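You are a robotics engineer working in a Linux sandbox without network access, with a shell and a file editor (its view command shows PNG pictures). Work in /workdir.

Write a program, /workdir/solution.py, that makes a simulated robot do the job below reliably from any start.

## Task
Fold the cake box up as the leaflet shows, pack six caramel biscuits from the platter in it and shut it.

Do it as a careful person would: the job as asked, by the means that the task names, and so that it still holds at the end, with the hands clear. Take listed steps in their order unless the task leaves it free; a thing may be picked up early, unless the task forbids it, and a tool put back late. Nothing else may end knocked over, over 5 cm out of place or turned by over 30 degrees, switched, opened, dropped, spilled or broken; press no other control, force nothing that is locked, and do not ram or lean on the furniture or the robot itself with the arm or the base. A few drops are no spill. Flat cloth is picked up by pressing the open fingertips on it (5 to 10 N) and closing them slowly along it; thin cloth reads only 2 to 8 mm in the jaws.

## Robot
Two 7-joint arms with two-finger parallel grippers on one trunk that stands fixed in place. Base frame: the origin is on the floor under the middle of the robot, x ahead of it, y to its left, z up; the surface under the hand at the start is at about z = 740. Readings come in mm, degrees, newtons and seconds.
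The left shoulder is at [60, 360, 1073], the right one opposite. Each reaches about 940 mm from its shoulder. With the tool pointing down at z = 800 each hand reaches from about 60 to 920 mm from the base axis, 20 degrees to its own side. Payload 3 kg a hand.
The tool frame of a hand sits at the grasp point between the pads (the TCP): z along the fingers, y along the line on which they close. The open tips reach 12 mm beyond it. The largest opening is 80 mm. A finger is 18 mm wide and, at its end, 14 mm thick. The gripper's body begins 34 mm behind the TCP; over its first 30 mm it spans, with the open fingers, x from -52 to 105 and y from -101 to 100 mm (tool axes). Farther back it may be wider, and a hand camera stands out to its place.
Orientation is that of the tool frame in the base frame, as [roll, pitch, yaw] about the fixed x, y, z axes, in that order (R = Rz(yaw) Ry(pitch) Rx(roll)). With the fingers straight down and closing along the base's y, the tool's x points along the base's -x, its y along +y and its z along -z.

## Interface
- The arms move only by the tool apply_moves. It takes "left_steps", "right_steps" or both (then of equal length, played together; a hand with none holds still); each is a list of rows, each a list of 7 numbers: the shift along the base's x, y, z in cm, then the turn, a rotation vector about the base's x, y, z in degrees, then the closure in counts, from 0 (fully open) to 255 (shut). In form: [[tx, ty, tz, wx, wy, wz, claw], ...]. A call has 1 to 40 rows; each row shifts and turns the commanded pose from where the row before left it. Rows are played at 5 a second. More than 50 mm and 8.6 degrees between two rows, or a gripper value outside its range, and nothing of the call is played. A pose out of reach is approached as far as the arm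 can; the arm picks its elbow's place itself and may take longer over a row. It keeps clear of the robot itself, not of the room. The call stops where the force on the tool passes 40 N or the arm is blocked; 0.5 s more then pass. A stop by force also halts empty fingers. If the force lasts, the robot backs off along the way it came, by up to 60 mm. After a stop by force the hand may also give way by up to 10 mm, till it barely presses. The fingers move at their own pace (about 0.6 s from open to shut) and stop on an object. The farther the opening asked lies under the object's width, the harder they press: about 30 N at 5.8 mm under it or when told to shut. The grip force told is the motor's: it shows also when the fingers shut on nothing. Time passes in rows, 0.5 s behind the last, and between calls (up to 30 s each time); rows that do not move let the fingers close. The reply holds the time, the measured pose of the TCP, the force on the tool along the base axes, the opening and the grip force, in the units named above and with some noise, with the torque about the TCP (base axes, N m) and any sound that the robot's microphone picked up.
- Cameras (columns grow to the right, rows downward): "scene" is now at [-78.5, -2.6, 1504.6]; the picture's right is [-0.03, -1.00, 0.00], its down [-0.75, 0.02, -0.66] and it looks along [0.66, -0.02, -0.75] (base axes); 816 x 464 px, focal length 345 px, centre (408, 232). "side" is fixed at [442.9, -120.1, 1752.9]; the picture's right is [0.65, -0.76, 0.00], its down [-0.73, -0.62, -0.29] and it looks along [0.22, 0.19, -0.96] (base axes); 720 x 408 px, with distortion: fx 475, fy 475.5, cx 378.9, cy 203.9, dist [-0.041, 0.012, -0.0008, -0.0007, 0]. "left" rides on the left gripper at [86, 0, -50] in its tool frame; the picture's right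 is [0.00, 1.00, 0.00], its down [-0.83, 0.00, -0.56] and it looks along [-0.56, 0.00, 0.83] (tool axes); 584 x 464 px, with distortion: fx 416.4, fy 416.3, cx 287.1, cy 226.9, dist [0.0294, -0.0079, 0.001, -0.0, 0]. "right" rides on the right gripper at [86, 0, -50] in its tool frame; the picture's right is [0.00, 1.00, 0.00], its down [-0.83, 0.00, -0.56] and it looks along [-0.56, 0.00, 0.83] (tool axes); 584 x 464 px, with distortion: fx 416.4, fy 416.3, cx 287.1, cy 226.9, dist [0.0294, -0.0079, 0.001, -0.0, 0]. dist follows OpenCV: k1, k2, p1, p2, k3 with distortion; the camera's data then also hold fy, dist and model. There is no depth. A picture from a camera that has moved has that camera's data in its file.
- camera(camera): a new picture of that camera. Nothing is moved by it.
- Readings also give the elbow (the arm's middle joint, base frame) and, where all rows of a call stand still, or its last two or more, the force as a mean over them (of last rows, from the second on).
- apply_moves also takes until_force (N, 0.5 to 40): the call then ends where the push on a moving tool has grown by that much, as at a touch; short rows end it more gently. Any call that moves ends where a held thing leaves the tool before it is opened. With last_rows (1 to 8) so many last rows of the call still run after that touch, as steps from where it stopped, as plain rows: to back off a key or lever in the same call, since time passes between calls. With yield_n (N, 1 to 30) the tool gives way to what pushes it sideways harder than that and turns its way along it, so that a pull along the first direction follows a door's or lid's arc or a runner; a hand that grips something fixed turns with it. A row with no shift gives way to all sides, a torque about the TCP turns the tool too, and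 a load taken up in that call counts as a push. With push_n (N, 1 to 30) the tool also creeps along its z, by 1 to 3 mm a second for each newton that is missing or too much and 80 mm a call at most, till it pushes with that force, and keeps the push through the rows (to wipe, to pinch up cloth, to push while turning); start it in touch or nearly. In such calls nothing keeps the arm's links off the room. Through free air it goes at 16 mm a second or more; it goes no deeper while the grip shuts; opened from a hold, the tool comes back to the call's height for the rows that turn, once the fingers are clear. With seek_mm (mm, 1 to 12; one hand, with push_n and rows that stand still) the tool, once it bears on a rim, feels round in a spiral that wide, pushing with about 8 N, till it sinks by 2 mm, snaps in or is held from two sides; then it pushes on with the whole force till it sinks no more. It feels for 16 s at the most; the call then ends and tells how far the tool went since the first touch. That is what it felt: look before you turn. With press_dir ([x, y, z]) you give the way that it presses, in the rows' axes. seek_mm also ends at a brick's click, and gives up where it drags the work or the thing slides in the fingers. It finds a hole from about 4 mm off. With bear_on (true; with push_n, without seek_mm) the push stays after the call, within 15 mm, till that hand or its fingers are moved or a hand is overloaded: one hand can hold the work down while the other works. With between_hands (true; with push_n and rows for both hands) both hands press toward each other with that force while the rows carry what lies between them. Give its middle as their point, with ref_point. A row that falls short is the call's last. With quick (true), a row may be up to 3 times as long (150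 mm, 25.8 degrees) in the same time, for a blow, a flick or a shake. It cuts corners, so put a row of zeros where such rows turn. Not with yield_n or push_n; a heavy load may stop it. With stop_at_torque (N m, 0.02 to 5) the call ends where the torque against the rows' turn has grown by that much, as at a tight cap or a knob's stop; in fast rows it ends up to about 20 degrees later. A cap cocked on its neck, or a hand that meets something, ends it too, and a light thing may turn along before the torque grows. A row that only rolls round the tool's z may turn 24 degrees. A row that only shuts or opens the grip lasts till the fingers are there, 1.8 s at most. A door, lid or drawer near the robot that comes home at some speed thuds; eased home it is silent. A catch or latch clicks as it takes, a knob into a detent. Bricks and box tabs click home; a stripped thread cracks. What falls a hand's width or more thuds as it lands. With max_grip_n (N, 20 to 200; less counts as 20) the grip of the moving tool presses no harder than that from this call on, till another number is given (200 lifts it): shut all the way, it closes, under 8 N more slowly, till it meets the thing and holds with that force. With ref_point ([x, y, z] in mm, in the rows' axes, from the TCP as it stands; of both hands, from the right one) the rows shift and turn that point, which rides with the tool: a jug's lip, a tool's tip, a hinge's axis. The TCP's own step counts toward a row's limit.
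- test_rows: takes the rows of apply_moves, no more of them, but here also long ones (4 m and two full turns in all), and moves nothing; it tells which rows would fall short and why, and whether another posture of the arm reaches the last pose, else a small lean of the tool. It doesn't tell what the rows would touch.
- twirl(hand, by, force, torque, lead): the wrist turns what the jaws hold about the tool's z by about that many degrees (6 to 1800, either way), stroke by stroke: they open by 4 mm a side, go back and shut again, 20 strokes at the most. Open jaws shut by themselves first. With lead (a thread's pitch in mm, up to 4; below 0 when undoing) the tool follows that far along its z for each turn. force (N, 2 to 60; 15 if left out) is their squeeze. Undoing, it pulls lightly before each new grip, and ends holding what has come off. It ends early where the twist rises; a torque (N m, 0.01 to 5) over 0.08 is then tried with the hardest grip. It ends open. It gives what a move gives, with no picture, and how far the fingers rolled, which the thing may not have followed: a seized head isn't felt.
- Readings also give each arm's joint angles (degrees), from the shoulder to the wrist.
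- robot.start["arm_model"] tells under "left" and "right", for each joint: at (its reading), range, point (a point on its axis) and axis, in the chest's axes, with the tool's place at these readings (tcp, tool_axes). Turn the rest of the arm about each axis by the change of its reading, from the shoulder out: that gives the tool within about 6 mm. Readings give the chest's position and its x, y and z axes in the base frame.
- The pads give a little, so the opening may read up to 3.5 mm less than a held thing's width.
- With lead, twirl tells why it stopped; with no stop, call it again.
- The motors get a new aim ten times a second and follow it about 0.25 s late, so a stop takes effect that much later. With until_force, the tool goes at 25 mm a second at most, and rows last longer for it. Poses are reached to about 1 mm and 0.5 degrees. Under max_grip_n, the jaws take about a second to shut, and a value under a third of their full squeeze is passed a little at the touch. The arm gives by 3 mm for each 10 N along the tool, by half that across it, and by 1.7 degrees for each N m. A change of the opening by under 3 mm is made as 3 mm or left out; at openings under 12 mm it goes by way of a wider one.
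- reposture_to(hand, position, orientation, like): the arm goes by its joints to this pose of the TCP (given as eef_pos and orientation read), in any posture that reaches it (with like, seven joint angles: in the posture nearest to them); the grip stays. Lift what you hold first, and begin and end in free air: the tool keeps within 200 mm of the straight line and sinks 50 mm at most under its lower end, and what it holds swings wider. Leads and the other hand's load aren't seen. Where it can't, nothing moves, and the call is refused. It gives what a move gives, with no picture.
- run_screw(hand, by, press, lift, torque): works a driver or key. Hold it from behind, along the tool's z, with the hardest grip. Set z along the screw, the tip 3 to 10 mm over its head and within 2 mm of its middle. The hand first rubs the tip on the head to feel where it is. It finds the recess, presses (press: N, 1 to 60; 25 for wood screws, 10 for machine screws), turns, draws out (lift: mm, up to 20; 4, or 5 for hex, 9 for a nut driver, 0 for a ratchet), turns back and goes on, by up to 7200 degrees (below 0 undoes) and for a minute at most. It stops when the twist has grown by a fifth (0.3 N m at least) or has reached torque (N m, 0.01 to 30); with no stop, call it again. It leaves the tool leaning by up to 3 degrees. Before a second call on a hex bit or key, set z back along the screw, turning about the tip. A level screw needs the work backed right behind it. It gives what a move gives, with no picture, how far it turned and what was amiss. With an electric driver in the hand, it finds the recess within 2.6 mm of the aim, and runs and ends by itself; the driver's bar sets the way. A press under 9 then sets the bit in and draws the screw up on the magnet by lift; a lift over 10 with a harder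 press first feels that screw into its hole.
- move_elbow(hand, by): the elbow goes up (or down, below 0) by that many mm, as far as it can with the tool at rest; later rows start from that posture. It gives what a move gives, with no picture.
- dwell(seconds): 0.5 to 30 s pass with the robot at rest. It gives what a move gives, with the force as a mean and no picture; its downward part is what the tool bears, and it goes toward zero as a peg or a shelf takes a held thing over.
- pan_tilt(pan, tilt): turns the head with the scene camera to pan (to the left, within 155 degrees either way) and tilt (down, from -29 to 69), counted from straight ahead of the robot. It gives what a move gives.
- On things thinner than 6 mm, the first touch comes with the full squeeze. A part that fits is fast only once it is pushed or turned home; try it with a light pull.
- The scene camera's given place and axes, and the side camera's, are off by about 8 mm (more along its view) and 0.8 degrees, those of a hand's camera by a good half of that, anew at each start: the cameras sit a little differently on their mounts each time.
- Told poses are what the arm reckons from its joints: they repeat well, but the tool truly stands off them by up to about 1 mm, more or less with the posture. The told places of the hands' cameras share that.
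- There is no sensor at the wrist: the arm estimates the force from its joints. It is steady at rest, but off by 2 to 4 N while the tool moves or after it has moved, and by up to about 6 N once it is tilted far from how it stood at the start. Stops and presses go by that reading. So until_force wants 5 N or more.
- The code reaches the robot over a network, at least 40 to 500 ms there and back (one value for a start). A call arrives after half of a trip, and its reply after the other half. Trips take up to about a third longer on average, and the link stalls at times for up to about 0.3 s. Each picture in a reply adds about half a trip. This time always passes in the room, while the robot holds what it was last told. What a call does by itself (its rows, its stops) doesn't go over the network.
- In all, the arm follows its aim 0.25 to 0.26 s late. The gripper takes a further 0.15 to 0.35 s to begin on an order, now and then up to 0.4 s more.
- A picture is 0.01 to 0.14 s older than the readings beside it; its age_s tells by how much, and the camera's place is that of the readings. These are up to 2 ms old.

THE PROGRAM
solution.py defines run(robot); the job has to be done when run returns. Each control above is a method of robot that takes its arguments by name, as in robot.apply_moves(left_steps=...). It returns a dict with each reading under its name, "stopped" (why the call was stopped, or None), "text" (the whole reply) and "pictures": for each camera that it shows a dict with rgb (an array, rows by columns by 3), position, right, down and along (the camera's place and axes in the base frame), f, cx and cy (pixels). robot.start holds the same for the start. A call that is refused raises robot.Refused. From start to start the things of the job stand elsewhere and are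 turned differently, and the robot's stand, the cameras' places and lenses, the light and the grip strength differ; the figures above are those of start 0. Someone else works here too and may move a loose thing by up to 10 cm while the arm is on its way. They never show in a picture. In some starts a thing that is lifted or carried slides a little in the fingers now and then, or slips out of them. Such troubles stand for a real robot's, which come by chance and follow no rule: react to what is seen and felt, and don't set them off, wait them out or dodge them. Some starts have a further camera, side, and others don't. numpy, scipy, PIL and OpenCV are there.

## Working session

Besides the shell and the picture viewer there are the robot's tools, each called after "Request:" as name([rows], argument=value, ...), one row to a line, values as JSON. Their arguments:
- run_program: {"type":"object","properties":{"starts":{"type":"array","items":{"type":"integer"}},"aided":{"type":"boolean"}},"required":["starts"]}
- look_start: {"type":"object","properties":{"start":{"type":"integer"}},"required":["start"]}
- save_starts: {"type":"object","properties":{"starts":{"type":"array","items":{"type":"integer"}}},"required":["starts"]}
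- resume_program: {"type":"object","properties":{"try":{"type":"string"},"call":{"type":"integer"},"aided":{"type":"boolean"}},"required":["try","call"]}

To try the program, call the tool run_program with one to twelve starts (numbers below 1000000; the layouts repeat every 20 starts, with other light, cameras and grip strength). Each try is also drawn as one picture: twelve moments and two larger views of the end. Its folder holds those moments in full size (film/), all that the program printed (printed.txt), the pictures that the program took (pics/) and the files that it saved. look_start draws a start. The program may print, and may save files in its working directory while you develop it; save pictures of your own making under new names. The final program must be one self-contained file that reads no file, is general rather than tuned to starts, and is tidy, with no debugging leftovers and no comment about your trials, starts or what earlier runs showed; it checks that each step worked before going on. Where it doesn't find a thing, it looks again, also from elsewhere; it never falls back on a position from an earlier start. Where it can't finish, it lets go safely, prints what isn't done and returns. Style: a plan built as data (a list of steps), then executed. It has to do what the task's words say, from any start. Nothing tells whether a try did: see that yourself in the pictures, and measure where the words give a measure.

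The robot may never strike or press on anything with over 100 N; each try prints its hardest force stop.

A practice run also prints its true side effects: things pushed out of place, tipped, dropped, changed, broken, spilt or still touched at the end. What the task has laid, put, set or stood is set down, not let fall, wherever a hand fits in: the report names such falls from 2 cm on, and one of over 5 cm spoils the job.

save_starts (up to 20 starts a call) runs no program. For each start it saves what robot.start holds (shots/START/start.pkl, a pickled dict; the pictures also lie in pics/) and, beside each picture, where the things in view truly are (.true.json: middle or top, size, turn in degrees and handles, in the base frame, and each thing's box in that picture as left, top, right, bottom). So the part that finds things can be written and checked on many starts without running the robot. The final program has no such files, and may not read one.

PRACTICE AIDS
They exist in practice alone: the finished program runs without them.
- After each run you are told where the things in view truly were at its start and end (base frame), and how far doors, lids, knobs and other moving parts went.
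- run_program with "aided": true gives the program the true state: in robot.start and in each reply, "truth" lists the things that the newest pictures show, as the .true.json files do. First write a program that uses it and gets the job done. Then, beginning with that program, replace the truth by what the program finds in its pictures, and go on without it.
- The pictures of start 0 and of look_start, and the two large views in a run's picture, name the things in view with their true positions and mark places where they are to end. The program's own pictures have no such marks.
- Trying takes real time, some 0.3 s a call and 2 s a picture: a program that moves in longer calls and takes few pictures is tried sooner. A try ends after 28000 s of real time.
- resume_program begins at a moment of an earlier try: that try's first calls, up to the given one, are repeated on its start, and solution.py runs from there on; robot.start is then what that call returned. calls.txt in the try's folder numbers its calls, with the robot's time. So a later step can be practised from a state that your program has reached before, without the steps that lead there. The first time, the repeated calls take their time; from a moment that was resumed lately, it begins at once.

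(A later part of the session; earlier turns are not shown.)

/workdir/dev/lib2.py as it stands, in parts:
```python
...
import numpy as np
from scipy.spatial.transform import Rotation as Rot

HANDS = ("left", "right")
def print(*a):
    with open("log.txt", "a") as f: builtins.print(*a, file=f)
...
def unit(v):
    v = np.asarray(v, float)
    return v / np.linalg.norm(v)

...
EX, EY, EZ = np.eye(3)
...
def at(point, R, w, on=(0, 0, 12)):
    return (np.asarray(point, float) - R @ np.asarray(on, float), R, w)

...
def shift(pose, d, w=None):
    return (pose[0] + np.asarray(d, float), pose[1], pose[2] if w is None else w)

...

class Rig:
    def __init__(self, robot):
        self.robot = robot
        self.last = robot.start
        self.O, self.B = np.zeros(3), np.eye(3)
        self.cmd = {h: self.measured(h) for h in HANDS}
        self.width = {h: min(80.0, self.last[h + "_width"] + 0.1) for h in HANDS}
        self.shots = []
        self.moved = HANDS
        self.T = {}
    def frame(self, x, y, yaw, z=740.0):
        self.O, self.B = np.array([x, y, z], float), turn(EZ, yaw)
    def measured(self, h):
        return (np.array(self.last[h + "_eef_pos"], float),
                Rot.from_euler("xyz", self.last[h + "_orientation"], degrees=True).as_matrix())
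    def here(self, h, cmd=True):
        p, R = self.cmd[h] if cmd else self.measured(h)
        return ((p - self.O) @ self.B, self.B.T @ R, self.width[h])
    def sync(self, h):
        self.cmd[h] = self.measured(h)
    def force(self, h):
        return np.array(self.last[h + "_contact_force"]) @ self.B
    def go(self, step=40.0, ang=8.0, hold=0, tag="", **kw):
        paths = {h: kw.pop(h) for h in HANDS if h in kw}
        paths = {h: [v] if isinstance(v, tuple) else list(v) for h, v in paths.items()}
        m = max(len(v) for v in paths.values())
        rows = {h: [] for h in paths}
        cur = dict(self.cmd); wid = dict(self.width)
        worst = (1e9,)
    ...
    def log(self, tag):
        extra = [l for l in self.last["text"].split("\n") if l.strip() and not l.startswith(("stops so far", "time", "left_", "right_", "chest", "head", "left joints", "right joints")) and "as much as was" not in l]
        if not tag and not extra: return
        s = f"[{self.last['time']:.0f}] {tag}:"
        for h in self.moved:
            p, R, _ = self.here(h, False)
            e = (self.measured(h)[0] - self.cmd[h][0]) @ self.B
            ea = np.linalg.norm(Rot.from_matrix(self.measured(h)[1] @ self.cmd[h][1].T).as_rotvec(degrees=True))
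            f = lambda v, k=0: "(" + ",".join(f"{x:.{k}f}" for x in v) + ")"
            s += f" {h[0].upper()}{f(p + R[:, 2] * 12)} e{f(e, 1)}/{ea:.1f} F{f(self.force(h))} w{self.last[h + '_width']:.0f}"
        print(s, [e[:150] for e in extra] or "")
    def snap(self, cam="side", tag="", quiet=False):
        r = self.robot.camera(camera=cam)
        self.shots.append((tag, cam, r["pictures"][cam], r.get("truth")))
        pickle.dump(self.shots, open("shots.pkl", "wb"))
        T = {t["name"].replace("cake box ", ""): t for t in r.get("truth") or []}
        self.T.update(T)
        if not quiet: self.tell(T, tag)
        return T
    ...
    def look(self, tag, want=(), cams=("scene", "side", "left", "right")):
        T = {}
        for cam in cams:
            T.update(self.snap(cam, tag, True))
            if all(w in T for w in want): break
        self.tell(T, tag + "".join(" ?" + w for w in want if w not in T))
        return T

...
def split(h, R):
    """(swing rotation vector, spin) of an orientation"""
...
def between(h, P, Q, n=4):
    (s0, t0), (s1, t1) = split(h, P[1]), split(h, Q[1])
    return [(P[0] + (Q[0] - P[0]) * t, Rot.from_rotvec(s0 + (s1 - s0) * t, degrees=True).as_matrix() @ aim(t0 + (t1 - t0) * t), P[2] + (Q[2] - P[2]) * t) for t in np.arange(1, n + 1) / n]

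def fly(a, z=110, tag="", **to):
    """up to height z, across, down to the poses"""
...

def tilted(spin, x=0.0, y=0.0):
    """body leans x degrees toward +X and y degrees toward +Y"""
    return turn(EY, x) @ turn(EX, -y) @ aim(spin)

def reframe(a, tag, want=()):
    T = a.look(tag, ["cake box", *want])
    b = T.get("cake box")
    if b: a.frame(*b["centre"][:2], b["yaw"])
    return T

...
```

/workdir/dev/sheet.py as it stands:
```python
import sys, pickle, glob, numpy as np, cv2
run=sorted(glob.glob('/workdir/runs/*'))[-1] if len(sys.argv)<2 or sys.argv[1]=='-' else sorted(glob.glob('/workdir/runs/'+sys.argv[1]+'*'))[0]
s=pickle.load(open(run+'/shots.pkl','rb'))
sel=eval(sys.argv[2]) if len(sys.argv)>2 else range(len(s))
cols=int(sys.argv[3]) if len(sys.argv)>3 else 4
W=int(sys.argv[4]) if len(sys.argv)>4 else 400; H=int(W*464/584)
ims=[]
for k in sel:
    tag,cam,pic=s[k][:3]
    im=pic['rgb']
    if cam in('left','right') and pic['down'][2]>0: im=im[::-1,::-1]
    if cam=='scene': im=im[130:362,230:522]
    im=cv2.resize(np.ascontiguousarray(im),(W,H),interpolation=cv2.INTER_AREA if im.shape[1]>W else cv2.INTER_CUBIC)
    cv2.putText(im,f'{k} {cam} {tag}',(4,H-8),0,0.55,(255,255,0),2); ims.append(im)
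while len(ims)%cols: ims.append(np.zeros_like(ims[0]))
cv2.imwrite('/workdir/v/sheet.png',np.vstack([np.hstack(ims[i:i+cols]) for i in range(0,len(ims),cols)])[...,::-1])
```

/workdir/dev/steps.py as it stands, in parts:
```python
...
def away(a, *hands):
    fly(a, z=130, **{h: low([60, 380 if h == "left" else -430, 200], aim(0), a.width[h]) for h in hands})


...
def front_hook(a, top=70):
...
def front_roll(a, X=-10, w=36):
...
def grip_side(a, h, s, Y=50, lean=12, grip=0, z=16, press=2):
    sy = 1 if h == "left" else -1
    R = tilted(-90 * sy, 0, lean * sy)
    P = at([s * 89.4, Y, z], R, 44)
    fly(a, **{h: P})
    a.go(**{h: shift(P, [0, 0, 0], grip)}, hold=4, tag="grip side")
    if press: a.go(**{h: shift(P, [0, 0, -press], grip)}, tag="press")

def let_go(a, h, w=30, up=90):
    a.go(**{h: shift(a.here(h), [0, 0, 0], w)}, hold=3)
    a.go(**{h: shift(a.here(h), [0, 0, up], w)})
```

```bash
cd /workdir; dev/L 220
```

```text
[283] grip side: L(-89,50,17) e(0.1,-0.1,0.6)/0.1 F(2,1,2) w3 
    near gripped | n.back ear 87; n.front ear 89; n.side 90; f.back ear 86; f.side 74 | box ([464.0, 220.0, 742.0], 1.0, 0)
[292] grip side: L(89,50,16) e(-0.3,0.4,0.4)/0.3 F(1,0,1) w3 
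[293] press: L(89,50,16) e(-0.2,0.4,2.4)/0.3 F(0,-0,5) w3 
    far gripped | n.back ear 87; n.side 83; f.back ear 86; f.front ear 87; f.side 90 | box ([464.0, 220.0, 741.0], 1.0, 0)
[301] under: R(-84,-192,-21) e(-0.8,-1.0,-0.8)/0.5 F(0,0,0) w0 
[305] hook top: R(-85,-138,62) e(-1.5,-1.2,-0.6)/0.4 F(-2,-3,-1) w0 
    top | front wall 63; inner wall 4; n.front ear 88; n.side 83; f.back ear 86; f.side 90; wall top 6 | box ([465.0, 222.0, 742.0], 1.0, 0)
    rest | front wall 30; n.back ear 87; n.front ear 88; f.back ear 86; f.front ear 87; f.side 90 | box ([464.0, 220.0, 741.0], 1.0, 0)
[319] wall up: R(-12,-126,79) e(-2.4,-0.4,-1.1)/0.4 F(1,-3,0) w36 
    up | front wall 85; inner wall 4; n.front ear 89; n.side 83; f.back ear 86; f.front ear 89; f.side 90; wall top 5 | box ([464.0, 221.0, 741.0], 1.0, 0)
[322] over CLEAR -7 fore/w6@12: R(-9,-96,73) e(0.8,-15.4,20.7)/15.4 F(-1,-4,1) w36 ['right hand out of reach, approached as far as the arm can: row 8 (row 8: the arm would meet the other arm; short by 4.0 mm and 2.0 degr
    over | front wall 91; inner wall 13; n.front ear 93; n.side 83; f.back ear 86; f.front ear 95; f.side 90; wall top 32 | box ([464.0, 221.0, 741.0], 1.0, 0)
[325] down CLEAR -6 fore/w6@0: R(-9,-94,43) e(1.1,-12.5,27.9)/16.3 F(-5,-0,15) w37 
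    down | front wall 83; inner wall 14; n.front ear 89; n.side 90; f.back ear 86; f.front ear 89; f.side 90; wall top 92 | box ([464.0, 221.0, 741.0], 1.0, 0)
[327] pinch 28 CLEAR 1 fore/w6@0: R(-8,-93,45) e(1.9,-11.1,29.2)/16.2 F(-3,3,16) w30 
4.0
    pinch | front wall 83; inner wall 15; n.front ear 89; n.side 90; f.back ear 86; f.front ear 89; f.side 90; wall top 92 | box ([465.0, 219.0, 741.0], 1.0, 0)
[329] pinch 20 CLEAR 3 fore/w6@0: R(-8,-93,46) e(2.1,-9.5,30.1)/16.7 F(-1,7,16) w24 
12.1
    pinch | front wall 83; inner wall 16; n.front ear 89; n.side 90; f.back ear 86; f.front ear 89; f.side 90; wall top 92 | box ([464.0, 217.0, 741.0], 2.0, 0)
[330] pinch 13 CLEAR 6 fore/w6@0: R(-8,-96,45) e(2.1,-9.1,29.8)/16.5 F(0,9,16) w20 
21.0
    pinch | front wall 83; inner wall 30; n.front ear 89; n.side 90; f.back ear 86; f.front ear 89; f.side 90; wall top 86 | box ([464.0, 216.0, 741.0], 2.0, 0)
[332] pinch 7 CLEAR 7 fore/w6@0: R(-8,-96,45) e(2.1,-8.7,29.4)/16.4 F(1,10,16) w16 
22.4
    pinch | front wall 85; inner wall 60; n.front ear 89; n.side 90; f.back ear 86; f.front ear 89; f.side 90; wall top 75 | box ([464.0, 216.0, 741.0], 2.0, 0)
[335]  CLEAR 7 fore/w6@0: R(-8,-95,46) e(2.3,-7.5,30.2)/16.7 F(-0,-2,2) w30 
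[336]  CLEAR -13 w6/body@0: R(-9,-99,52) e(1.0,-10.6,-58.0)/12.3 F(1,-0,2) w30 ['right hand out of reach, approached as far as the arm can: row 1 (row 1: the arm would meet the other arm; short by 6.0 mm and 2.0 degrees)
    rest | front wall 72; inner wall 36; n.front ear 87; n.side 85; f.back ear 86; f.front ear 88; f.side 90; wall top 68 | box ([465.0, 218.0, 741.0], 2.0, 0)
    end ?front wall ?wall top ?inner wall | f.back ear 86 | box ([464.0, 225.0, 741.0], 1.0, 0)
```

```bash
cd /workdir; python3 -c "
import pickle
s=pickle.load(open('runs/022_start0/shots.pkl','rb'))
print([(i,x[0],x[1]) for i,x in enumerate(s)])
import cv2,numpy as np
k=[i for i,x in enumerate(s) if x[0]=='over' and x[1]=='scene'][0]
cv2.imwrite('v/a.png',s[k][2]['rgb'][...,::-1])
"
```

```text
[(0, 'near gripped', 'scene'), (1, 'far gripped', 'scene'), (2, 'top', 'scene'), (3, 'rest', 'scene'), (4, 'rest', 'side'), (5, 'up', 'scene'), (6, 'over', 'scene'), (7, 'down', 'scene'), (8, 'pinch', 'scene'), (9, 'pinch', 'scene'), (10, 'pinch', 'scene'), (11, 'pinch', 'scene'), (12, 'rest', 'scene'), (13, 'end', 'scene'), (14, 'end', 'side'), (15, 'end', 'left'), (16, 'end', 'right')]
```

View /workdir/v/a.png

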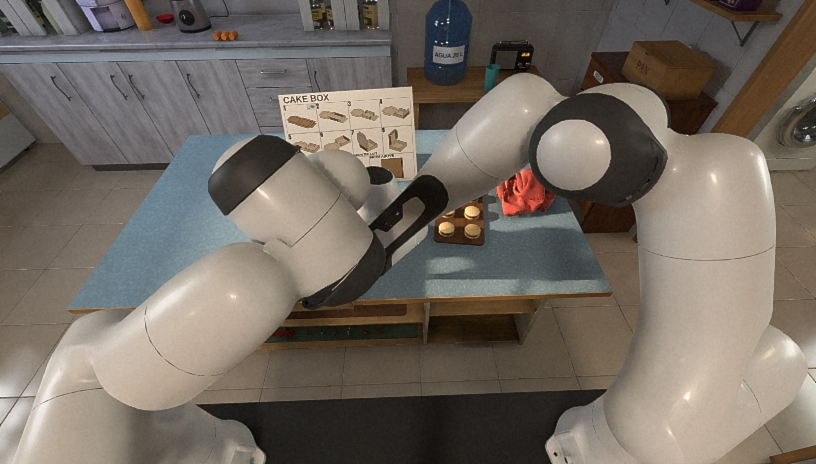

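```bash
cd /workdir; python3 -c "
import pickle,json
for s in (0,7):
    st=pickle.load(open(f'shots/{s}/start.pkl','rb'))
    if s==0: print([k for k in st])
    print(json.dumps(st['arm_model']['left'])[:1500]); print(st['left_joint angles'] if 'left_joint angles' in st else '', st['left_eef_pos'], st['left_elbow'])
    print({k:v for k,v in st.items() if 'chest' in k or 'head' in k})
print(json.dumps(st['arm_model']['right'])[:1500])
"
```

```text
['stopped', 'text', 'time', 'left_eef_pos', 'left_orientation', 'left_contact_force', 'left_ft_torque', 'left_width', 'left_gripper_force', 'left_joint angles', 'left_elbow', 'right_eef_pos', 'right_orientation', 'right_contact_force', 'right_ft_torque', 'right_width', 'right_gripper_force', 'right_joint angles', 'right_elbow', 'chest position', 'chest axes', 'head pan, tilt', 'pictures', 'arm_model']
{"at": [9.11, 13.84, 4.87, 104.04, -1.32, 62.18, 14.43], "range": [[-164.0, 164.0], [-99.0, 99.0], [-164.0, 164.0], [6.0, 174.0], [-164.0, 164.0], [-33.0, 179.0], [-209.0, 119.0]], "point": [[60.0, 360.0, 0.0], [60.0, 360.0, 0.0], [134.7, 348.0, 306.8], [212.4, 328.5, 287.2], [579.0, 236.0, 180.8], [579.0, 236.0, 180.8], [664.2, 214.0, 73.8]], "axis": [[0.0, 0.0, -1.0], [0.1582, 0.9874, 0.0], [-0.2363, 0.0379, -0.971], [0.2391, 0.9708, -0.0203], [-0.8564, 0.2207, 0.4668], [0.2496, 0.9684, 0.0], [0.0002, -0.0001, 1.0]], "slides": [false, false, false, false, false, false, false], "tcp": [664.1, 214.0, -26.2], "tool_axes": [[-1.0, 0.0004, 0.0002], [0.0004, 1.0, 0.0001], [-0.0002, 0.0001, -1.0]]}
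[9.1, 13.8, 4.9, 104.0, -1.3, 62.2, 14.4] [664.2, 213.8, 1046.7] [211.9, 327.9, 1360.0]
{'chest position': [0.1, -0.0, 1073.1], 'chest axes': [[1.0, -0.0002, 0.0], [0.0002, 1.0, 0.0], [0.0, 0.0, 1.0]], 'head pan, tilt': [-1.8, 48.3]}
{"at": [30.78, 2.05, 6.09, 127.97, -0.31, 50.01, 37.08], "range": [[-164.0, 164.0], [-99.0, 99.0], [-164.0, 164.0], [6.0, 174.0], [-164.0, 164.0], [-33.0, 179.0], [-209.0, 119.0]], "point": [[60.0, 360.0, 0.0], [60.0, 360.0, 0.0], [69.7, 354.2, 315.8], [135.7, 304.8, 312.9], [413.0, 95.9, 129.2], [413.0, 95.9, 129.2], [483.2, 42.9, 22.2]], "axis": [[0.0, 0.0, -1.0], [0.5117, 0.8592, 0.0], [-0.0307, 0.0183, -0.9994], [0.5999, 0.8, -0.0038], [-0.6114, 0.4615, 0.6428], [0.6027, 0.7979, 0.0004], [0.0, -0.0005, 1.0]], "slides": [false, false, false, false, false, false, false], "tcp": [483.2, 43.0, -77.8], "tool_axes": [[-1.0, -0.0003, 0.0], [-0.0003, 1.0, 0.0005], [0.0, 0.0005, -1.0]]}
[30.8, 2.0, 6.1, 128.0, -0.3, 50.0, 37.1] [483.4, 43.1, 995.3] [135.9, 305.0, 1386.1]
{'chest position': [0.1, 0.0, 1073.2], 'chest axes': [[1.0, 0.0, 0.0], [0.0, 1.0, 0.0], [0.0, 0.0, 1.0]], 'head pan, tilt': [-10.0, 47.5]}
{"at": [-4.02, -24.07, 0.34, 144.43, 0.18, 59.61, -3.8], "range": [[-164.0, 164.0], [-99.0, 99.0], [-164.0, 164.0], [6.0, 174.0], [-164.0, 164.0], [-33.0, 179.0], [-209.0, 119.0]], "point": [[60.0, -360.0, 0.0], [60.0, -360.0, 0.0], [-68.6, -351.0, 288.5], [6.6, -355.8, 322.2], [378.9, -380.2, 199.3], [378.9, -380.2, 199.3], [466.7, -386.0, 92.3]], "axis": [[0.0, 0.0, 1.0], [0.0701, 0.9975, 0.0], [-0.4068, 0.0286, 0.9131], [0.0647, 0.9979, -0.0024], [0.861, -0.0571, -0.5054], [0.0663, 0.9978, 0.0003], [0.0006, 0.0003, -1.0]], "slides": [false, false, false, false, false, false, false], "tcp": [466.8, -386.0, -7.7], "tool_axes": [[-1.0, 0.0, -0.0006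], [0.0, 1.0, 0.0003], [0.0006, 0.0003, -1.0]]}
```

```bash
cd /workdir; python3 - <<'E'
s=open('dev/lib2.py').read()
s=s.replace("from scipy.spatial.transform import Rotation as Rot\n","from scipy.spatial.transform import Rotation as Rot\nfrom scipy.optimize import least_squares\n")
s=s.replace('''class Rig:
''','''class Arm:
    def __init__(self, start, h):
        m = start["arm_model"][h]
        self.side = 1 if h == "left" else -1
        C, c = np.array(start["chest axes"], float).T, np.array(start["chest position"], float)
        self.q0, self.range = np.array(m["at"], float), np.array(m["range"], float)
        self.points, self.axes = np.array(m["point"]) @ C.T + c, np.array(m["axis"]) @ C.T
        self.axes /= np.linalg.norm(self.axes, axis=1)[:, None]
        self.tcp, self.tool = C @ m["tcp"] + c, C @ np.array(m["tool_axes"]).T
    def forward(self, q):
        R, t, joints, axes = np.eye(3), np.zeros(3), [], []
        for p, u, S in zip(self.points, self.axes, Rot.from_rotvec(self.axes * (q - self.q0)[:, None], degrees=True).as_matrix()):
            joints.append(R @ p + t); axes.append(R @ u)
            R, t = R @ S, t + R @ (p - S @ p)
        return R @ self.tcp + t, R @ self.tool, np.array(joints), np.array(axes)
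    def swivel(self, joints):
        u = unit(joints[4] - joints[0]); out = unit(np.cross(EZ, u)); e = joints[3] - joints[0]
        return math.degrees(math.atan2(self.side * (e @ out), e @ np.cross(u, out)))
    def solve(self, p, R, out, q=None):
        def miss(q):
            pq, Rq, joints, _ = self.forward(q)
            return np.r_[pq - p, 5 * Rot.from_matrix(Rq @ R.T).as_rotvec(degrees=True), 0.3 * (self.swivel(joints) - out)]
        lo, hi = self.range.T + [[6], [-6]]
        if q is None:
            s = np.array(self.points[0]); bearing = math.degrees(math.atan2(p[1] - s[1], p[0] - s[0]))
            spin = split("left" if self.side > 0 else "right", R)[1]
            q = np.array([-self.side * bearing - 40, 25, 40, 110, -20, 70, self.side * (spin - bearing)])
        r = least_squares(miss, np.clip(q, lo + 1, hi - 1), bounds=(lo, hi), max_nfev=40)
        return r.x, np.linalg.norm(r.fun[:6])

class Rig:
''')
open('dev/lib2.py','w').write(s)
E
cat > /tmp/t.py <<'E'
import sys,time; sys.path.insert(0,'/workdir/dev')
from lib2 import *
from builtins import print
st=pickle.load(open('/workdir/shots/0/start.pkl','rb'))
for h in HANDS:
    A=Arm(st,h); p,R,J,_=A.forward(np.array(st[h+'_joint angles'])); print(h,p,st[h+'_eef_pos'],J[3],st[h+'_elbow'],A.swivel(J))
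for h,p,R in [("left",[553,270,770],tilted(-90,0,12)),("left",[464,380,770],tilted(0,12,0)),("left",[464,300,770],tilted(-180,0,12)),("right",[454,130,770],tilted(0)),("right",[380,60,730],tilted(180,-45)),("right",[600,160,750],tilted(0,40)),("right",[750,-200,770],tilted(90))]:
    A=Arm(st,h)
    for out in (0,20,40):
        t=time.time(); q,e=A.solve(np.array(p,float),R,out); J=A.forward(q)[2]
        print(h,p,out,q.round(),f'{e:.1f}',J[3].round(),f'{A.swivel(J):.0f} {time.time()-t:.2f}')
E
python3 /tmp/t.py
```

```text
left [ 664.3  213.6 1047.6] [664.2, 213.8, 1046.7] [ 212.4  328.5 1360.4] [211.9, 327.9, 1360.0] 1.2367269893258352
right [ 471.2 -225.5 1055.4] [470.8, -225.2, 1054.8] [  33.  -354.1 1398.5] [32.9, -354.2, 1398.0] -2.7463991999000283
left [553, 270, 770] 0 [  11.   27.   -0.  134.   36.   20. -113.] 0.0 [ 274.  318. 1317.] 0 0.04
left [553, 270, 770] 20 [-33.  35.  35. 135. -25.  18. -69.] 0.0 [ 283.  449. 1294.] 20 0.02
left [553, 270, 770] 40 [-55.  50.  54. 131. -60.  31. -46.] 0.0 [ 273.  546. 1237.] 40 0.04
left [464, 380, 770] 0 [ -3.  20.  -0. 146.  -1.  26.  -2.] 0.0 [ 245.  369. 1342.] 0 0.04
left [464, 380, 770] 20 [-53.  29.  43. 143. -41.  34.  27.] 0.0 [ 230.  491. 1319.] 20 0.02
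left [464, 380, 770] 40 [-73.  46.  61. 140. -63.  49.  40.] 0.0 [ 204.  583. 1264.] 40 0.03
left [464, 300, 770] 0 [ -13.   21.   21.  151.   30.    9. -203.] 0.2 [ 245.  372. 1342.] 8 0.03
left [464, 300, 770] 20 [ -48.   30.   41.  150.  -40.   11. -151.] 0.0 [ 242.  480. 1316.] 20 0.02
left [464, 300, 770] 40 [ -69.   47.   57.  146.  -72.   28. -130.] 0.0 [ 217.  579. 1257.] 40 0.03
right [454, 130, 770] 0 [ 51.  41.  -0. 108.   0.  32.  51.] 0.0 [ 228. -151. 1260.] -0 0.03
right [454, 130, 770] 20 [ 24.  46.  28. 106. -34.  37.  73.] 0.0 [ 298. -213. 1242.] 20 0.02
right [454, 130, 770] 40 [  6.  57.  49. 103. -58.  48.  85.] 0.0 [ 346. -266. 1199.] 40 0.03
right [380, 60, 730] 0 [  59.   37.   -0.  126. -103.   38.  -24.] 0.0 [ 192. -140. 1276.] 0 0.03
right [380, 60, 730] 20 [  30.   42.   29.  127. -111.   54.  -29.] 0.0 [ 269. -194. 1261.] 20 0.02
right [380, 60, 730] 40 [   9.   54.   49.  129. -119.   70.  -36.] 0.0 [ 333. -252. 1217.] 40 0.04
right [600, 160, 750] 0 [35. 84.  7. 27. 17. 95. 37.] 51.5 [ 317. -165. 1024.] 8 0.05
right [600, 160, 750] 20 [32. 85. 21. 27.  4. 94. 39.] 51.4 [ 318. -167. 1023.] 22 0.05
right [600, 160, 750] 40 [31. 86. 25. 27. -0. 94. 40.] 51.4 [ 318. -167. 1022.] 40 0.05
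right [750, -200, 770] 0 [ 13.  52.  -0.  85.   0.  43. -77.] 0.0 [ 352. -292. 1203.] 0 0.03
right [750, -200, 770] 20 [ -6.  55.  24.  84. -28.  46. -62.] 0.0 [ 365. -361. 1190.] 20 0.02
right [750, -200, 770] 40 [-21.  64.  45.  82. -51.  55. -52.] 0.0 [ 371. -415. 1157.] 40 0.03
```

```bash
cd /workdir; python3 - <<'E'
s=open('dev/lib2.py').read()
s=s.replace('''        self.T = {}
''','''        self.T = {}
        self.arms = {h: Arm(robot.start if "arm_model" in robot.start else pickle.load(open("/workdir/shots/0/start.pkl", "rb")), h) for h in HANDS}
    def joints(self, h):
        return np.array(self.last[h + "_joint angles"], float)
    def swing(self, h, pose, out=25):
        p, R = self.O + self.B @ pose[0], self.B @ pose[1]
        q, miss = self.arms[h].solve(p, R, out)
        t0 = self.last["time"]
        zs = [self.arms[h].forward(self.joints(h) + (q - self.joints(h)) * t)[0][2] - 740 for t in np.linspace(0, 1, 9)]
        try:
            self.last = self.robot.reposture_to(hand=h, position=p.tolist(), orientation=Rot.from_matrix(R).as_euler("xyz", degrees=True).tolist(), like=q.tolist())
        except self.robot.Refused as e:
            print("   REFUSED", h, p, str(e)[:200]); return False
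        self.sync(h)
        d = np.abs(self.joints(h) - q).max(); e = np.linalg.norm(self.cmd[h][0] - p)
        if miss > 1 or d > 8 or e > 3 or min(zs) < min(zs[0], zs[-1]) - 15 or self.last["stopped"]:
            print(f"   swing {h} {self.last['time'] - t0:.1f}s miss {miss:.0f} e {e:.1f} dq {d:.0f} z {zs[0]:.0f} {min(zs):.0f} {zs[-1]:.0f}", q.round(), self.joints(h).round(), self.last["stopped"])
        return True
''')
i=s.index('def fly'); j=s.index('def tilted')
s=s[:i]+'''def fly(a, z=120, tag="", out=25, **to):
    """up to height z, across, down to the poses"""
    ups = {h: shift(a.here(h), EZ * (z - a.here(h)[0][2])) for h in to if a.here(h)[0][2] < z - 5}
    if ups: a.go(**ups)
    paths = {}
    for h, Q in to.items():
        Q1 = shift(Q, EZ * max(0, z - Q[0][2]))
        paths[h] = [Q1, Q] if a.swing(h, Q1, out) else between(h, a.here(h), Q1) + [Q]
    if any(abs(a.width[h] - Q[2]) > 2 for h, Q in to.items()):
        a.go(**{h: v[0] for h, v in paths.items()}, hold=2)
    a.go(tag=tag, **paths)

'''+s[j:]
s=s.replace('''w{self.last[h + '_width']:.0f}"''','''w{self.last[h + '_width']:.0f} s{self.arms[h].swivel(self.arms[h].forward(self.joints(h))[2]):.0f}"''')
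open('dev/lib2.py','w').write(s)
E
cat dev/lib2.py dev/steps.py > solution.py; cat >> solution.py <<'E'

def run(robot):
    a = Rig(robot)
    print("arm_model" in robot.start)
    a.frame(464, 220, 1)
    grip_side(a, "left", -1, press=0)
    reframe(a, "near gripped", ["left side"])
    let_go(a, "left")
    grip_side(a, "left", 1)
    reframe(a, "far gripped", ["left side", "right side"])
    front_hook(a)
    front_roll(a)
    let_go(a, "left")
    away(a, *HANDS)
    reframe(a, "end", ["front wall", "wall top", "inner wall"])
E
```

```text
(no output)
```

Request:
resume_program(try="021_start0", call=108, aided=true)

```text
start 0: the program ran to its end; ended at 354 s after 54 calls; force stops 0; side effects: none; picture: runs/023_start0/film.png
truly, at the start (base frame, mm): cake box middle [527.0, 110.0, 741.0], turned -3.0 degrees; caramel biscuit middle [764.0, -233.0, 758.0], turned 82.0 degrees; cake box inside top [527.0, 112.0, 743.0], turned -3.0 degrees; caramel biscuit middle [775.0, -158.0, 758.0], turned 122.0 degrees; caramel biscuit middle [687.0, -223.0, 758.0], turned 162.0 degrees; caramel biscuit middle [698.0, -147.0, 758.0], turned -158.0 degrees; caramel biscuit middle [610.0, -212.0, 758.0], turned -118.0 degrees; caramel biscuit middle [621.0, -136.0, 758.0], turned -78.0 degrees; cake box right back ear middle [648.0, 222.0, 741.0], turned to 0.0 degrees (shut 90.0, open 0.0); cake box right side middle [641.0, 103.0, 741.0], turned to 0.0 degrees (shut 90.0, open 0.0); cake box right lid wing middle [645.0, 340.0, 741.0], turned to 0.0 degrees (shut 90.0, open 0.0); cake box back wall middle [534.0, 229.0, 741.0], turned to -0.0 degrees (shut 90.0, open 0.0); cake box lid middle [541.0, 343.0, 741.0], turned to 0.0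 degrees (shut 90.0, open 0.0); cake box inner wall middle [516.0, -64.0, 741.0], turned to 0.0 degrees (shut 90.0, open 0.0); cake box leaflet middle [947.0, 155.0, 873.0], turned -84.0 degrees; cake box wall top middle [518.0, -37.0, 741.0], turned to -0.0 degrees (shut 90.0, open 0.0)
truly, at the end (base frame, mm): cake box middle [464.0, 219.0, 741.0], turned 1.0 degrees; caramel biscuit middle [764.0, -233.0, 758.0], turned 82.0 degrees; cake box inside top [464.0, 221.0, 743.0], turned 1.0 degrees; caramel biscuit middle [775.0, -158.0, 758.0], turned 122.0 degrees; caramel biscuit middle [687.0, -223.0, 758.0], turned 162.0 degrees; caramel biscuit middle [698.0, -147.0, 758.0], turned -158.0 degrees; caramel biscuit middle [610.0, -212.0, 758.0], turned -118.0 degrees; caramel biscuit middle [621.0, -136.0, 758.0], turned -78.0 degrees; cake box lid flap middle [458.0, 562.0, 742.0], turned to 0.3 degrees (shut 90.0, open 0.0); cake box right lid wing middle [564.0, 458.0, 742.0], turned to 1.1 degrees (shut 90.0, open 0.0); cake box lid middle [460.0, 452.0, 742.0], turned to -1.7 degrees (shut 90.0, open 0.0); platter middle [693.0, -185.0, 744.0], turned 82.0 degrees; cake box left lid wing middle [356.0, 454.0, 742.0], turned to 0.1 degrees (shut 90.0, open 0.0); cake box right back ear middle [528.0, 314.0, 769.0], turned to 85.9 degrees (shut 90.0, open 0.0); cake box back wall middle [462.0, 338.0, 742.0], turned to 1.3 degrees (shut 90.0, open 0.0); cake box wall top middle [466.0, 95.0, 783.0], turned to 55.5 degrees (shut 90.0, open 0.0)
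truly, parts that move: cake box right back ear turns from 90 (shut) to 0 (open) degrees: 0 at the start, 0 to 86.1 on the way, 85.9 at the end; cake box right side turns from 90 (shut) to 0 (open) degrees: 0 at the start, 0 to 90.5 on the way, 82.7 at the end; cake box right lid wing turns from 90 (shut) to 0 (open) degrees: 0 at the start, 0 to 1.1 on the way, 1.1 at the end; cake box back wall turns from 90 (shut) to 0 (open) degrees: -0 at the start, -0 to 1.8 on the way, 1.3 at the end; cake box lid turns from 90 (shut) to 0 (open) degrees: 0 at the start, -1.7 to 0 on the way, -1.7 at the end; cake box inner wall turns from 90 (shut) to 0 (open) degrees: 0 at the start, 0 to 81.1 on the way, 43.8 at the end; cake box wall top turns from 90 (shut) to 0 (open) degrees: -0 at the start, -0 to 97.9 on the way, 55.5 at the end; cake box lid flap turns from 90 (shut) to 0 (open) degrees: 0.3 at the start, 0.3 to 0.3 on the way, 0.3 at the end
```

```bash
cd /workdir; dev/L 220
```

```text
True
[286] grip side: L(-89,51,16) e(0.4,0.5,0.1)/0.2 F(0,1,4) w3 s12 
    near gripped | n.back ear 87; n.front ear 89; n.side 90; f.back ear 86; f.side 74 | box ([465.0, 220.0, 742.0], 1.0, 0)
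[296] grip side: L(88,50,16) e(-1.4,0.2,-0.2)/0.4 F(1,0,1) w3 s25 
[297] press: L(88,50,16) e(-1.2,0.2,1.7)/0.3 F(1,-1,4) w3 s25 
    far gripped | n.back ear 87; n.side 83; f.back ear 86; f.front ear 87; f.side 90 | box ([464.0, 220.0, 742.0], 1.0, 0)
   swing right 3.4s miss 0 e 0.6 dq 2 z 210 94 120 [  -6.   27.   67.  144. -102.   59.  -40.] [  -3.   26.   65.  144. -101.   58.  -40.] None
[305] under: R(-83,-192,-19) e(0.3,-0.7,0.6)/0.1 F(1,-0,-2) w0 s34 
[309] hook top: R(-84,-138,62) e(-0.6,-1.0,-0.3)/0.1 F(-2,-3,-1) w0 s32 
    top | front wall 63; inner wall 4; n.front ear 88; n.side 83; f.back ear 86; f.side 90; wall top 6 | box ([465.0, 222.0, 742.0], 1.0, 0)
    rest | front wall 30; n.back ear 87; n.front ear 88; f.back ear 86; f.front ear 87; f.side 90 | box ([464.0, 220.0, 742.0], 1.0, 0)
   swing right 2.9s miss 0 e 0.5 dq 1 z 131 101 130 [-26.  29.  59. 141. -13.  11.  39.] [-25.  29.  59. 141. -12.  11.  38.] None
[322] wall up: R(-10,-126,79) e(-0.2,-0.1,-0.3)/0.0 F(1,-2,-2) w36 s22 
    up | front wall 85; inner wall 4; n.back ear 87; n.front ear 89; f.front ear 89; f.side 90; wall top 5 | box ([464.0, 221.0, 742.0], 0.0, 0)
[326] over: R(-9,-84,54) e(1.0,0.4,2.4)/0.5 F(1,-0,4) w36 s12 
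    over | front wall 90; inner wall 13; n.front ear 98; n.side 87; f.front ear 91; f.side 90; wall top 75 | box ([464.0, 221.0, 741.0], 0.0, 0)
[329] down: R(-10,-83,17) e(0.2,1.5,1.7)/0.6 F(0,2,4) w36 s12 
    down | front wall 90; inner wall 51; n.front ear 92; n.side 90; f.front ear 90; f.side 90; wall top 98 | box ([464.0, 221.0, 741.0], 0.0, 0)
[331] pinch 28: R(-10,-83,16) e(0.2,1.7,1.0)/0.4 F(1,2,3) w29 s12 
0.5
    pinch | front wall 90; inner wall 55; n.front ear 91; n.side 90; f.front ear 90; f.side 90; wall top 98 | box ([464.0, 220.0, 741.0], 1.0, 0)
[333] pinch 20: R(-10,-86,16) e(0.0,1.2,0.8)/0.6 F(1,2,3) w23 s12 
13.8
    pinch | front wall 89; inner wall 62; n.front ear 90; n.side 90; f.front ear 90; f.side 90; wall top 96 | box ([464.0, 219.0, 741.0], 1.0, 0)
[335] pinch 13: R(-9,-89,16) e(0.5,0.8,1.4)/1.3 F(0,2,6) w19 s12 
25.6
    pinch | front wall 89; inner wall 79; n.front ear 90; n.side 89; f.front ear 90; f.side 90; wall top 85 | box ([464.0, 218.0, 741.0], 1.0, 0)
[336] pinch 7: R(-9,-89,16) e(0.5,1.5,1.4)/1.3 F(1,3,5) w18 s12 
24.6
    pinch | front wall 89; inner wall 81; n.front ear 90; n.side 89; f.front ear 90; f.side 90; wall top 84 | box ([464.0, 218.0, 741.0], 1.0, 0)
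    rest | front wall 52; inner wall 44; n.front ear 89; n.side 83; f.front ear 87; f.side 90; wall top 56 | box ([464.0, 219.0, 742.0], 1.0, 0)
    end ?front wall ?inner wall | f.back ear 86; wall top 56 | box ([464.0, 219.0, 741.0], 1.0, 0)
```

```bash
cd /workdir; awk '$2>325 && $2<332' runs/023*/calls.txt; cat dev/lib2.py dev/steps.py > solution.py; cat >> solution.py <<'E'

def run(robot):
    a = Rig(robot)
    a.frame(464, 221, 0)
    a.width["left"] = 0
    X = -10
    def see(tag):
        print("   grip", a.last["right_gripper_force"], a.last["right_width"])
        a.snap("right", tag, True); a.look(tag, ["front wall", "wall top", "inner wall"])
    see("start")
    a.go(right=at([X, -86, 13], tilted(0, 0, 10), 30), hold=3, tag="lean"); see("lean")
    a.go(right=at([X, -89, 12], tilted(0, 0, 10), 0), hold=5, tag="shut"); see("shut")
    for l in (5, 0, -5, -10):
        a.go(right=at([X, -90, 12], tilted(0, 0, l), 0), hold=3, tag=f"lean {l}"); see(f"lean {l}")
    a.go(right=at([X, -91, 12], tilted(0, 0, 0), 0), hold=3, tag="back"); see("back")
    a.go(right=at([X, -91, 12], tilted(0, 0, 8), 0), hold=3, tag="back"); see("back 8")
    let_go(a, "right"); see("free")
E
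```

```text
138 326.4 s apply_moves
139 326.5 s camera
140 329.4 s apply_moves
141 329.5 s camera
142 331.4 s apply_moves
143 331.5 s camera
```

Request:
resume_program(try="023_start0", call=141, aided=true)

```text
start 0: the program ran to its end; ended at 349 s after 30 calls; force stops 0; side effects: cake box right side is still touched; picture: runs/024_start0/film.png
truly, at the start (base frame, mm): cake box middle [527.0, 110.0, 741.0], turned -3.0 degrees; caramel biscuit middle [764.0, -233.0, 758.0], turned 82.0 degrees; cake box inside top [527.0, 112.0, 743.0], turned -3.0 degrees; caramel biscuit middle [775.0, -158.0, 758.0], turned 122.0 degrees; caramel biscuit middle [687.0, -223.0, 758.0], turned 162.0 degrees; caramel biscuit middle [698.0, -147.0, 758.0], turned -158.0 degrees; caramel biscuit middle [610.0, -212.0, 758.0], turned -118.0 degrees; caramel biscuit middle [621.0, -136.0, 758.0], turned -78.0 degrees; cake box right back ear middle [648.0, 222.0, 741.0], turned to 0.0 degrees (shut 90.0, open 0.0); cake box right side middle [641.0, 103.0, 741.0], turned to 0.0 degrees (shut 90.0, open 0.0); cake box right lid wing middle [645.0, 340.0, 741.0], turned to 0.0 degrees (shut 90.0, open 0.0); cake box back wall middle [534.0, 229.0, 741.0], turned to -0.0 degrees (shut 90.0, open 0.0); cake box lid middle [541.0, 343.0, 741.0], turned to 0.0 degrees (shut 90.0, open 0.0); cake box inner wall middle [516.0, -64.0, 741.0], turned to 0.0 degrees (shut 90.0, open 0.0); cake box leaflet middle [947.0, 155.0, 873.0], turned -84.0 degrees; cake box wall top middle [518.0, -37.0, 741.0], turned to -0.0 degrees (shut 90.0, open 0.0)
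truly, at the end (base frame, mm): cake box middle [464.0, 220.0, 742.0], turned 1.0 degrees; caramel biscuit middle [764.0, -233.0, 758.0], turned 82.0 degrees; cake box inside top [464.0, 222.0, 743.0], turned 1.0 degrees; caramel biscuit middle [775.0, -158.0, 758.0], turned 122.0 degrees; caramel biscuit middle [687.0, -223.0, 758.0], turned 162.0 degrees; caramel biscuit middle [698.0, -147.0, 758.0], turned -158.0 degrees; caramel biscuit middle [610.0, -212.0, 758.0], turned -118.0 degrees; caramel biscuit middle [621.0, -136.0, 758.0], turned -78.0 degrees; cake box right back ear middle [525.0, 314.0, 766.0], turned to 85.8 degrees (shut 90.0, open 0.0); cake box wall top middle [465.0, 129.0, 791.0], turned to 80.3 degrees (shut 90.0, open 0.0); cake box right side middle [554.0, 221.0, 766.0], turned to 90.0 degrees (shut 90.0, open 0.0); cake box inner wall middle [465.0, 132.0, 768.0], turned to 98.7 degrees (shut 90.0, open 0.0); cake box front wall middle [465.0, 125.0, 766.0], turned to 89.5 degrees (shut 90.0, open 0.0); cake box left front ear middle [405.0, 128.0, 766.0], turned to 89.6 degrees (shut 90.0, open 0.0); cake box right front ear middle [526.0, 130.0, 766.0], turned to 89.6 degrees (shut 90.0, open 0.0); cake box back wall middle [463.0, 339.0, 742.0], turned to 1.4 degrees (shut 90.0, open 0.0)
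truly, parts that move: cake box right back ear turns from 90 (shut) to 0 (open) degrees: 0 at the start, 0 to 86.1 on the way, 85.8 at the end; cake box right side turns from 90 (shut) to 0 (open) degrees: 0 at the start, 0 to 90.5 on the way, 90 at the end; cake box right lid wing turns from 90 (shut) to 0 (open) degrees: 0 at the start, 0 to 1.1 on the way, 1.1 at the end; cake box back wall turns from 90 (shut) to 0 (open) degrees: -0 at the start, -0 to 1.8 on the way, 1.4 at the end; cake box lid turns from 90 (shut) to 0 (open) degrees: 0 at the start, -1.7 to 0 on the way, -1.7 at the end; cake box inner wall turns from 90 (shut) to 0 (open) degrees: 0 at the start, 0 to 111.2 on the way, 98.7 at the end; cake box wall top turns from 90 (shut) to 0 (open) degrees: -0 at the start, -0 to 97.9 on the way, 80.3 at the end; cake box lid flap turns from 90 (shut) to 0 (open) degrees: 0.3 at the start, 0.3 to 0.3 on the way, 0.3 at the end
```

```bash
cd /workdir; dev/L 220; python3 dev/sheet.py - "[i for i,x in enumerate(s) if x[1]=='right'][:9]" 3 500
```

```text
   grip 0.9 36.3
    start | front wall 90; inner wall 51; n.front ear 92; f.back ear 86; f.front ear 90; f.side 90; wall top 98 | box ([464.0, 221.0, 741.0], 0.0, 0)
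[332] lean CLEAR 12 body/body@0: R(-10,-86,13) e(0.3,0.4,0.3)/0.5 F(0,4,2) w31 s10 
   grip 1.0 30.7
    lean | front wall 90; inner wall 59; n.front ear 90; n.side 90; f.back ear 86; f.front ear 90; f.side 90; wall top 98 | box ([464.0, 220.0, 741.0], 1.0, 0)
[334] shut CLEAR 15 body/body@0: R(-9,-91,14) e(0.6,-2.5,2.2)/0.6 F(-3,-6,11) w12 s10 
   grip 30.2 11.6
    shut | front wall 90; inner wall 111; n.front ear 90; f.back ear 86; f.front ear 90; f.side 90; wall top 69 | box ([465.0, 223.0, 741.0], 0.0, 0)
[336] lean 5: R(-9,-91,14) e(0.6,-0.7,1.7)/0.4 F(-0,-3,8) w10 s11 
   grip 29.8 9.9
    lean 5 | front wall 90; inner wall 111; n.front ear 90; f.back ear 86; f.front ear 90; f.side 90; wall top 69 | box ([465.0, 223.0, 741.0], 0.0, 0)
[337] lean 0: R(-10,-91,14) e(0.3,-0.7,1.5)/0.4 F(0,-0,6) w9 s12 
   grip 30.1 8.9
    lean 0 | front wall 90; inner wall 111; n.front ear 90; f.back ear 86; f.front ear 90; f.side 90; wall top 69 | box ([464.0, 222.0, 741.0], 0.0, 0)
[339] lean -5: R(-10,-91,13) e(0.4,-0.3,1.2)/1.4 F(2,2,4) w10 s12 
   grip 30.0 9.6
    lean -5 | front wall 90; inner wall 111; n.front ear 90; f.back ear 86; f.front ear 90; f.side 90; wall top 69 | box ([464.0, 221.0, 741.0], 1.0, 0)
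[341] lean -10: R(-10,-91,13) e(0.2,-0.4,1.3)/1.5 F(-1,1,8) w11 s14 
   grip 29.9 11.2
    lean -10 | front wall 90; inner wall 111; n.front ear 90; f.back ear 86; f.front ear 90; f.side 90; wall top 69 | box ([464.0, 220.0, 741.0], 1.0, 0)
[343] back: R(-10,-92,12) e(0.2,-1.0,0.2)/0.4 F(0,-1,4) w9 s12 ['heard: click, click']
   grip 30.4 9.2
    back | front wall 90; inner wall 100; n.front ear 90; f.back ear 86; f.front ear 90; f.side 90; wall top 80 | box ([464.0, 220.0, 741.0], 1.0, 0)
[345] back CLEAR 20 body/body@0: R(-10,-92,12) e(-0.1,-1.2,-0.1)/0.8 F(-2,-3,4) w11 s11 
   grip 29.8 10.6
    back 8 | front wall 90; inner wall 100; n.front ear 90; f.back ear 86; f.front ear 90; f.side 90; wall top 81 | box ([464.0, 222.0, 741.0], 0.0, 0)
[347]  CLEAR 20 body/body@0: R(-10,-92,12) e(-0.3,-1.4,-0.1)/1.0 F(-1,1,0) w30 s11 
[348]  CLEAR 19 w5/body@0: R(-10,-92,89) e(0.3,-1.0,-12.9)/0.4 F(0,-0,-1) w30 s10 ['right hand out of reach, approached as far as the arm can: row 3 (row 3: the arm would meet the other arm; short by 11.0 mm and 0.0 degr
   grip 0.1 30.4
    free | front wall 90; inner wall 99; n.front ear 90; f.back ear 86; f.front ear 90; f.side 90; wall top 80 | box ([464.0, 220.0, 742.0], 1.0, 0)
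```

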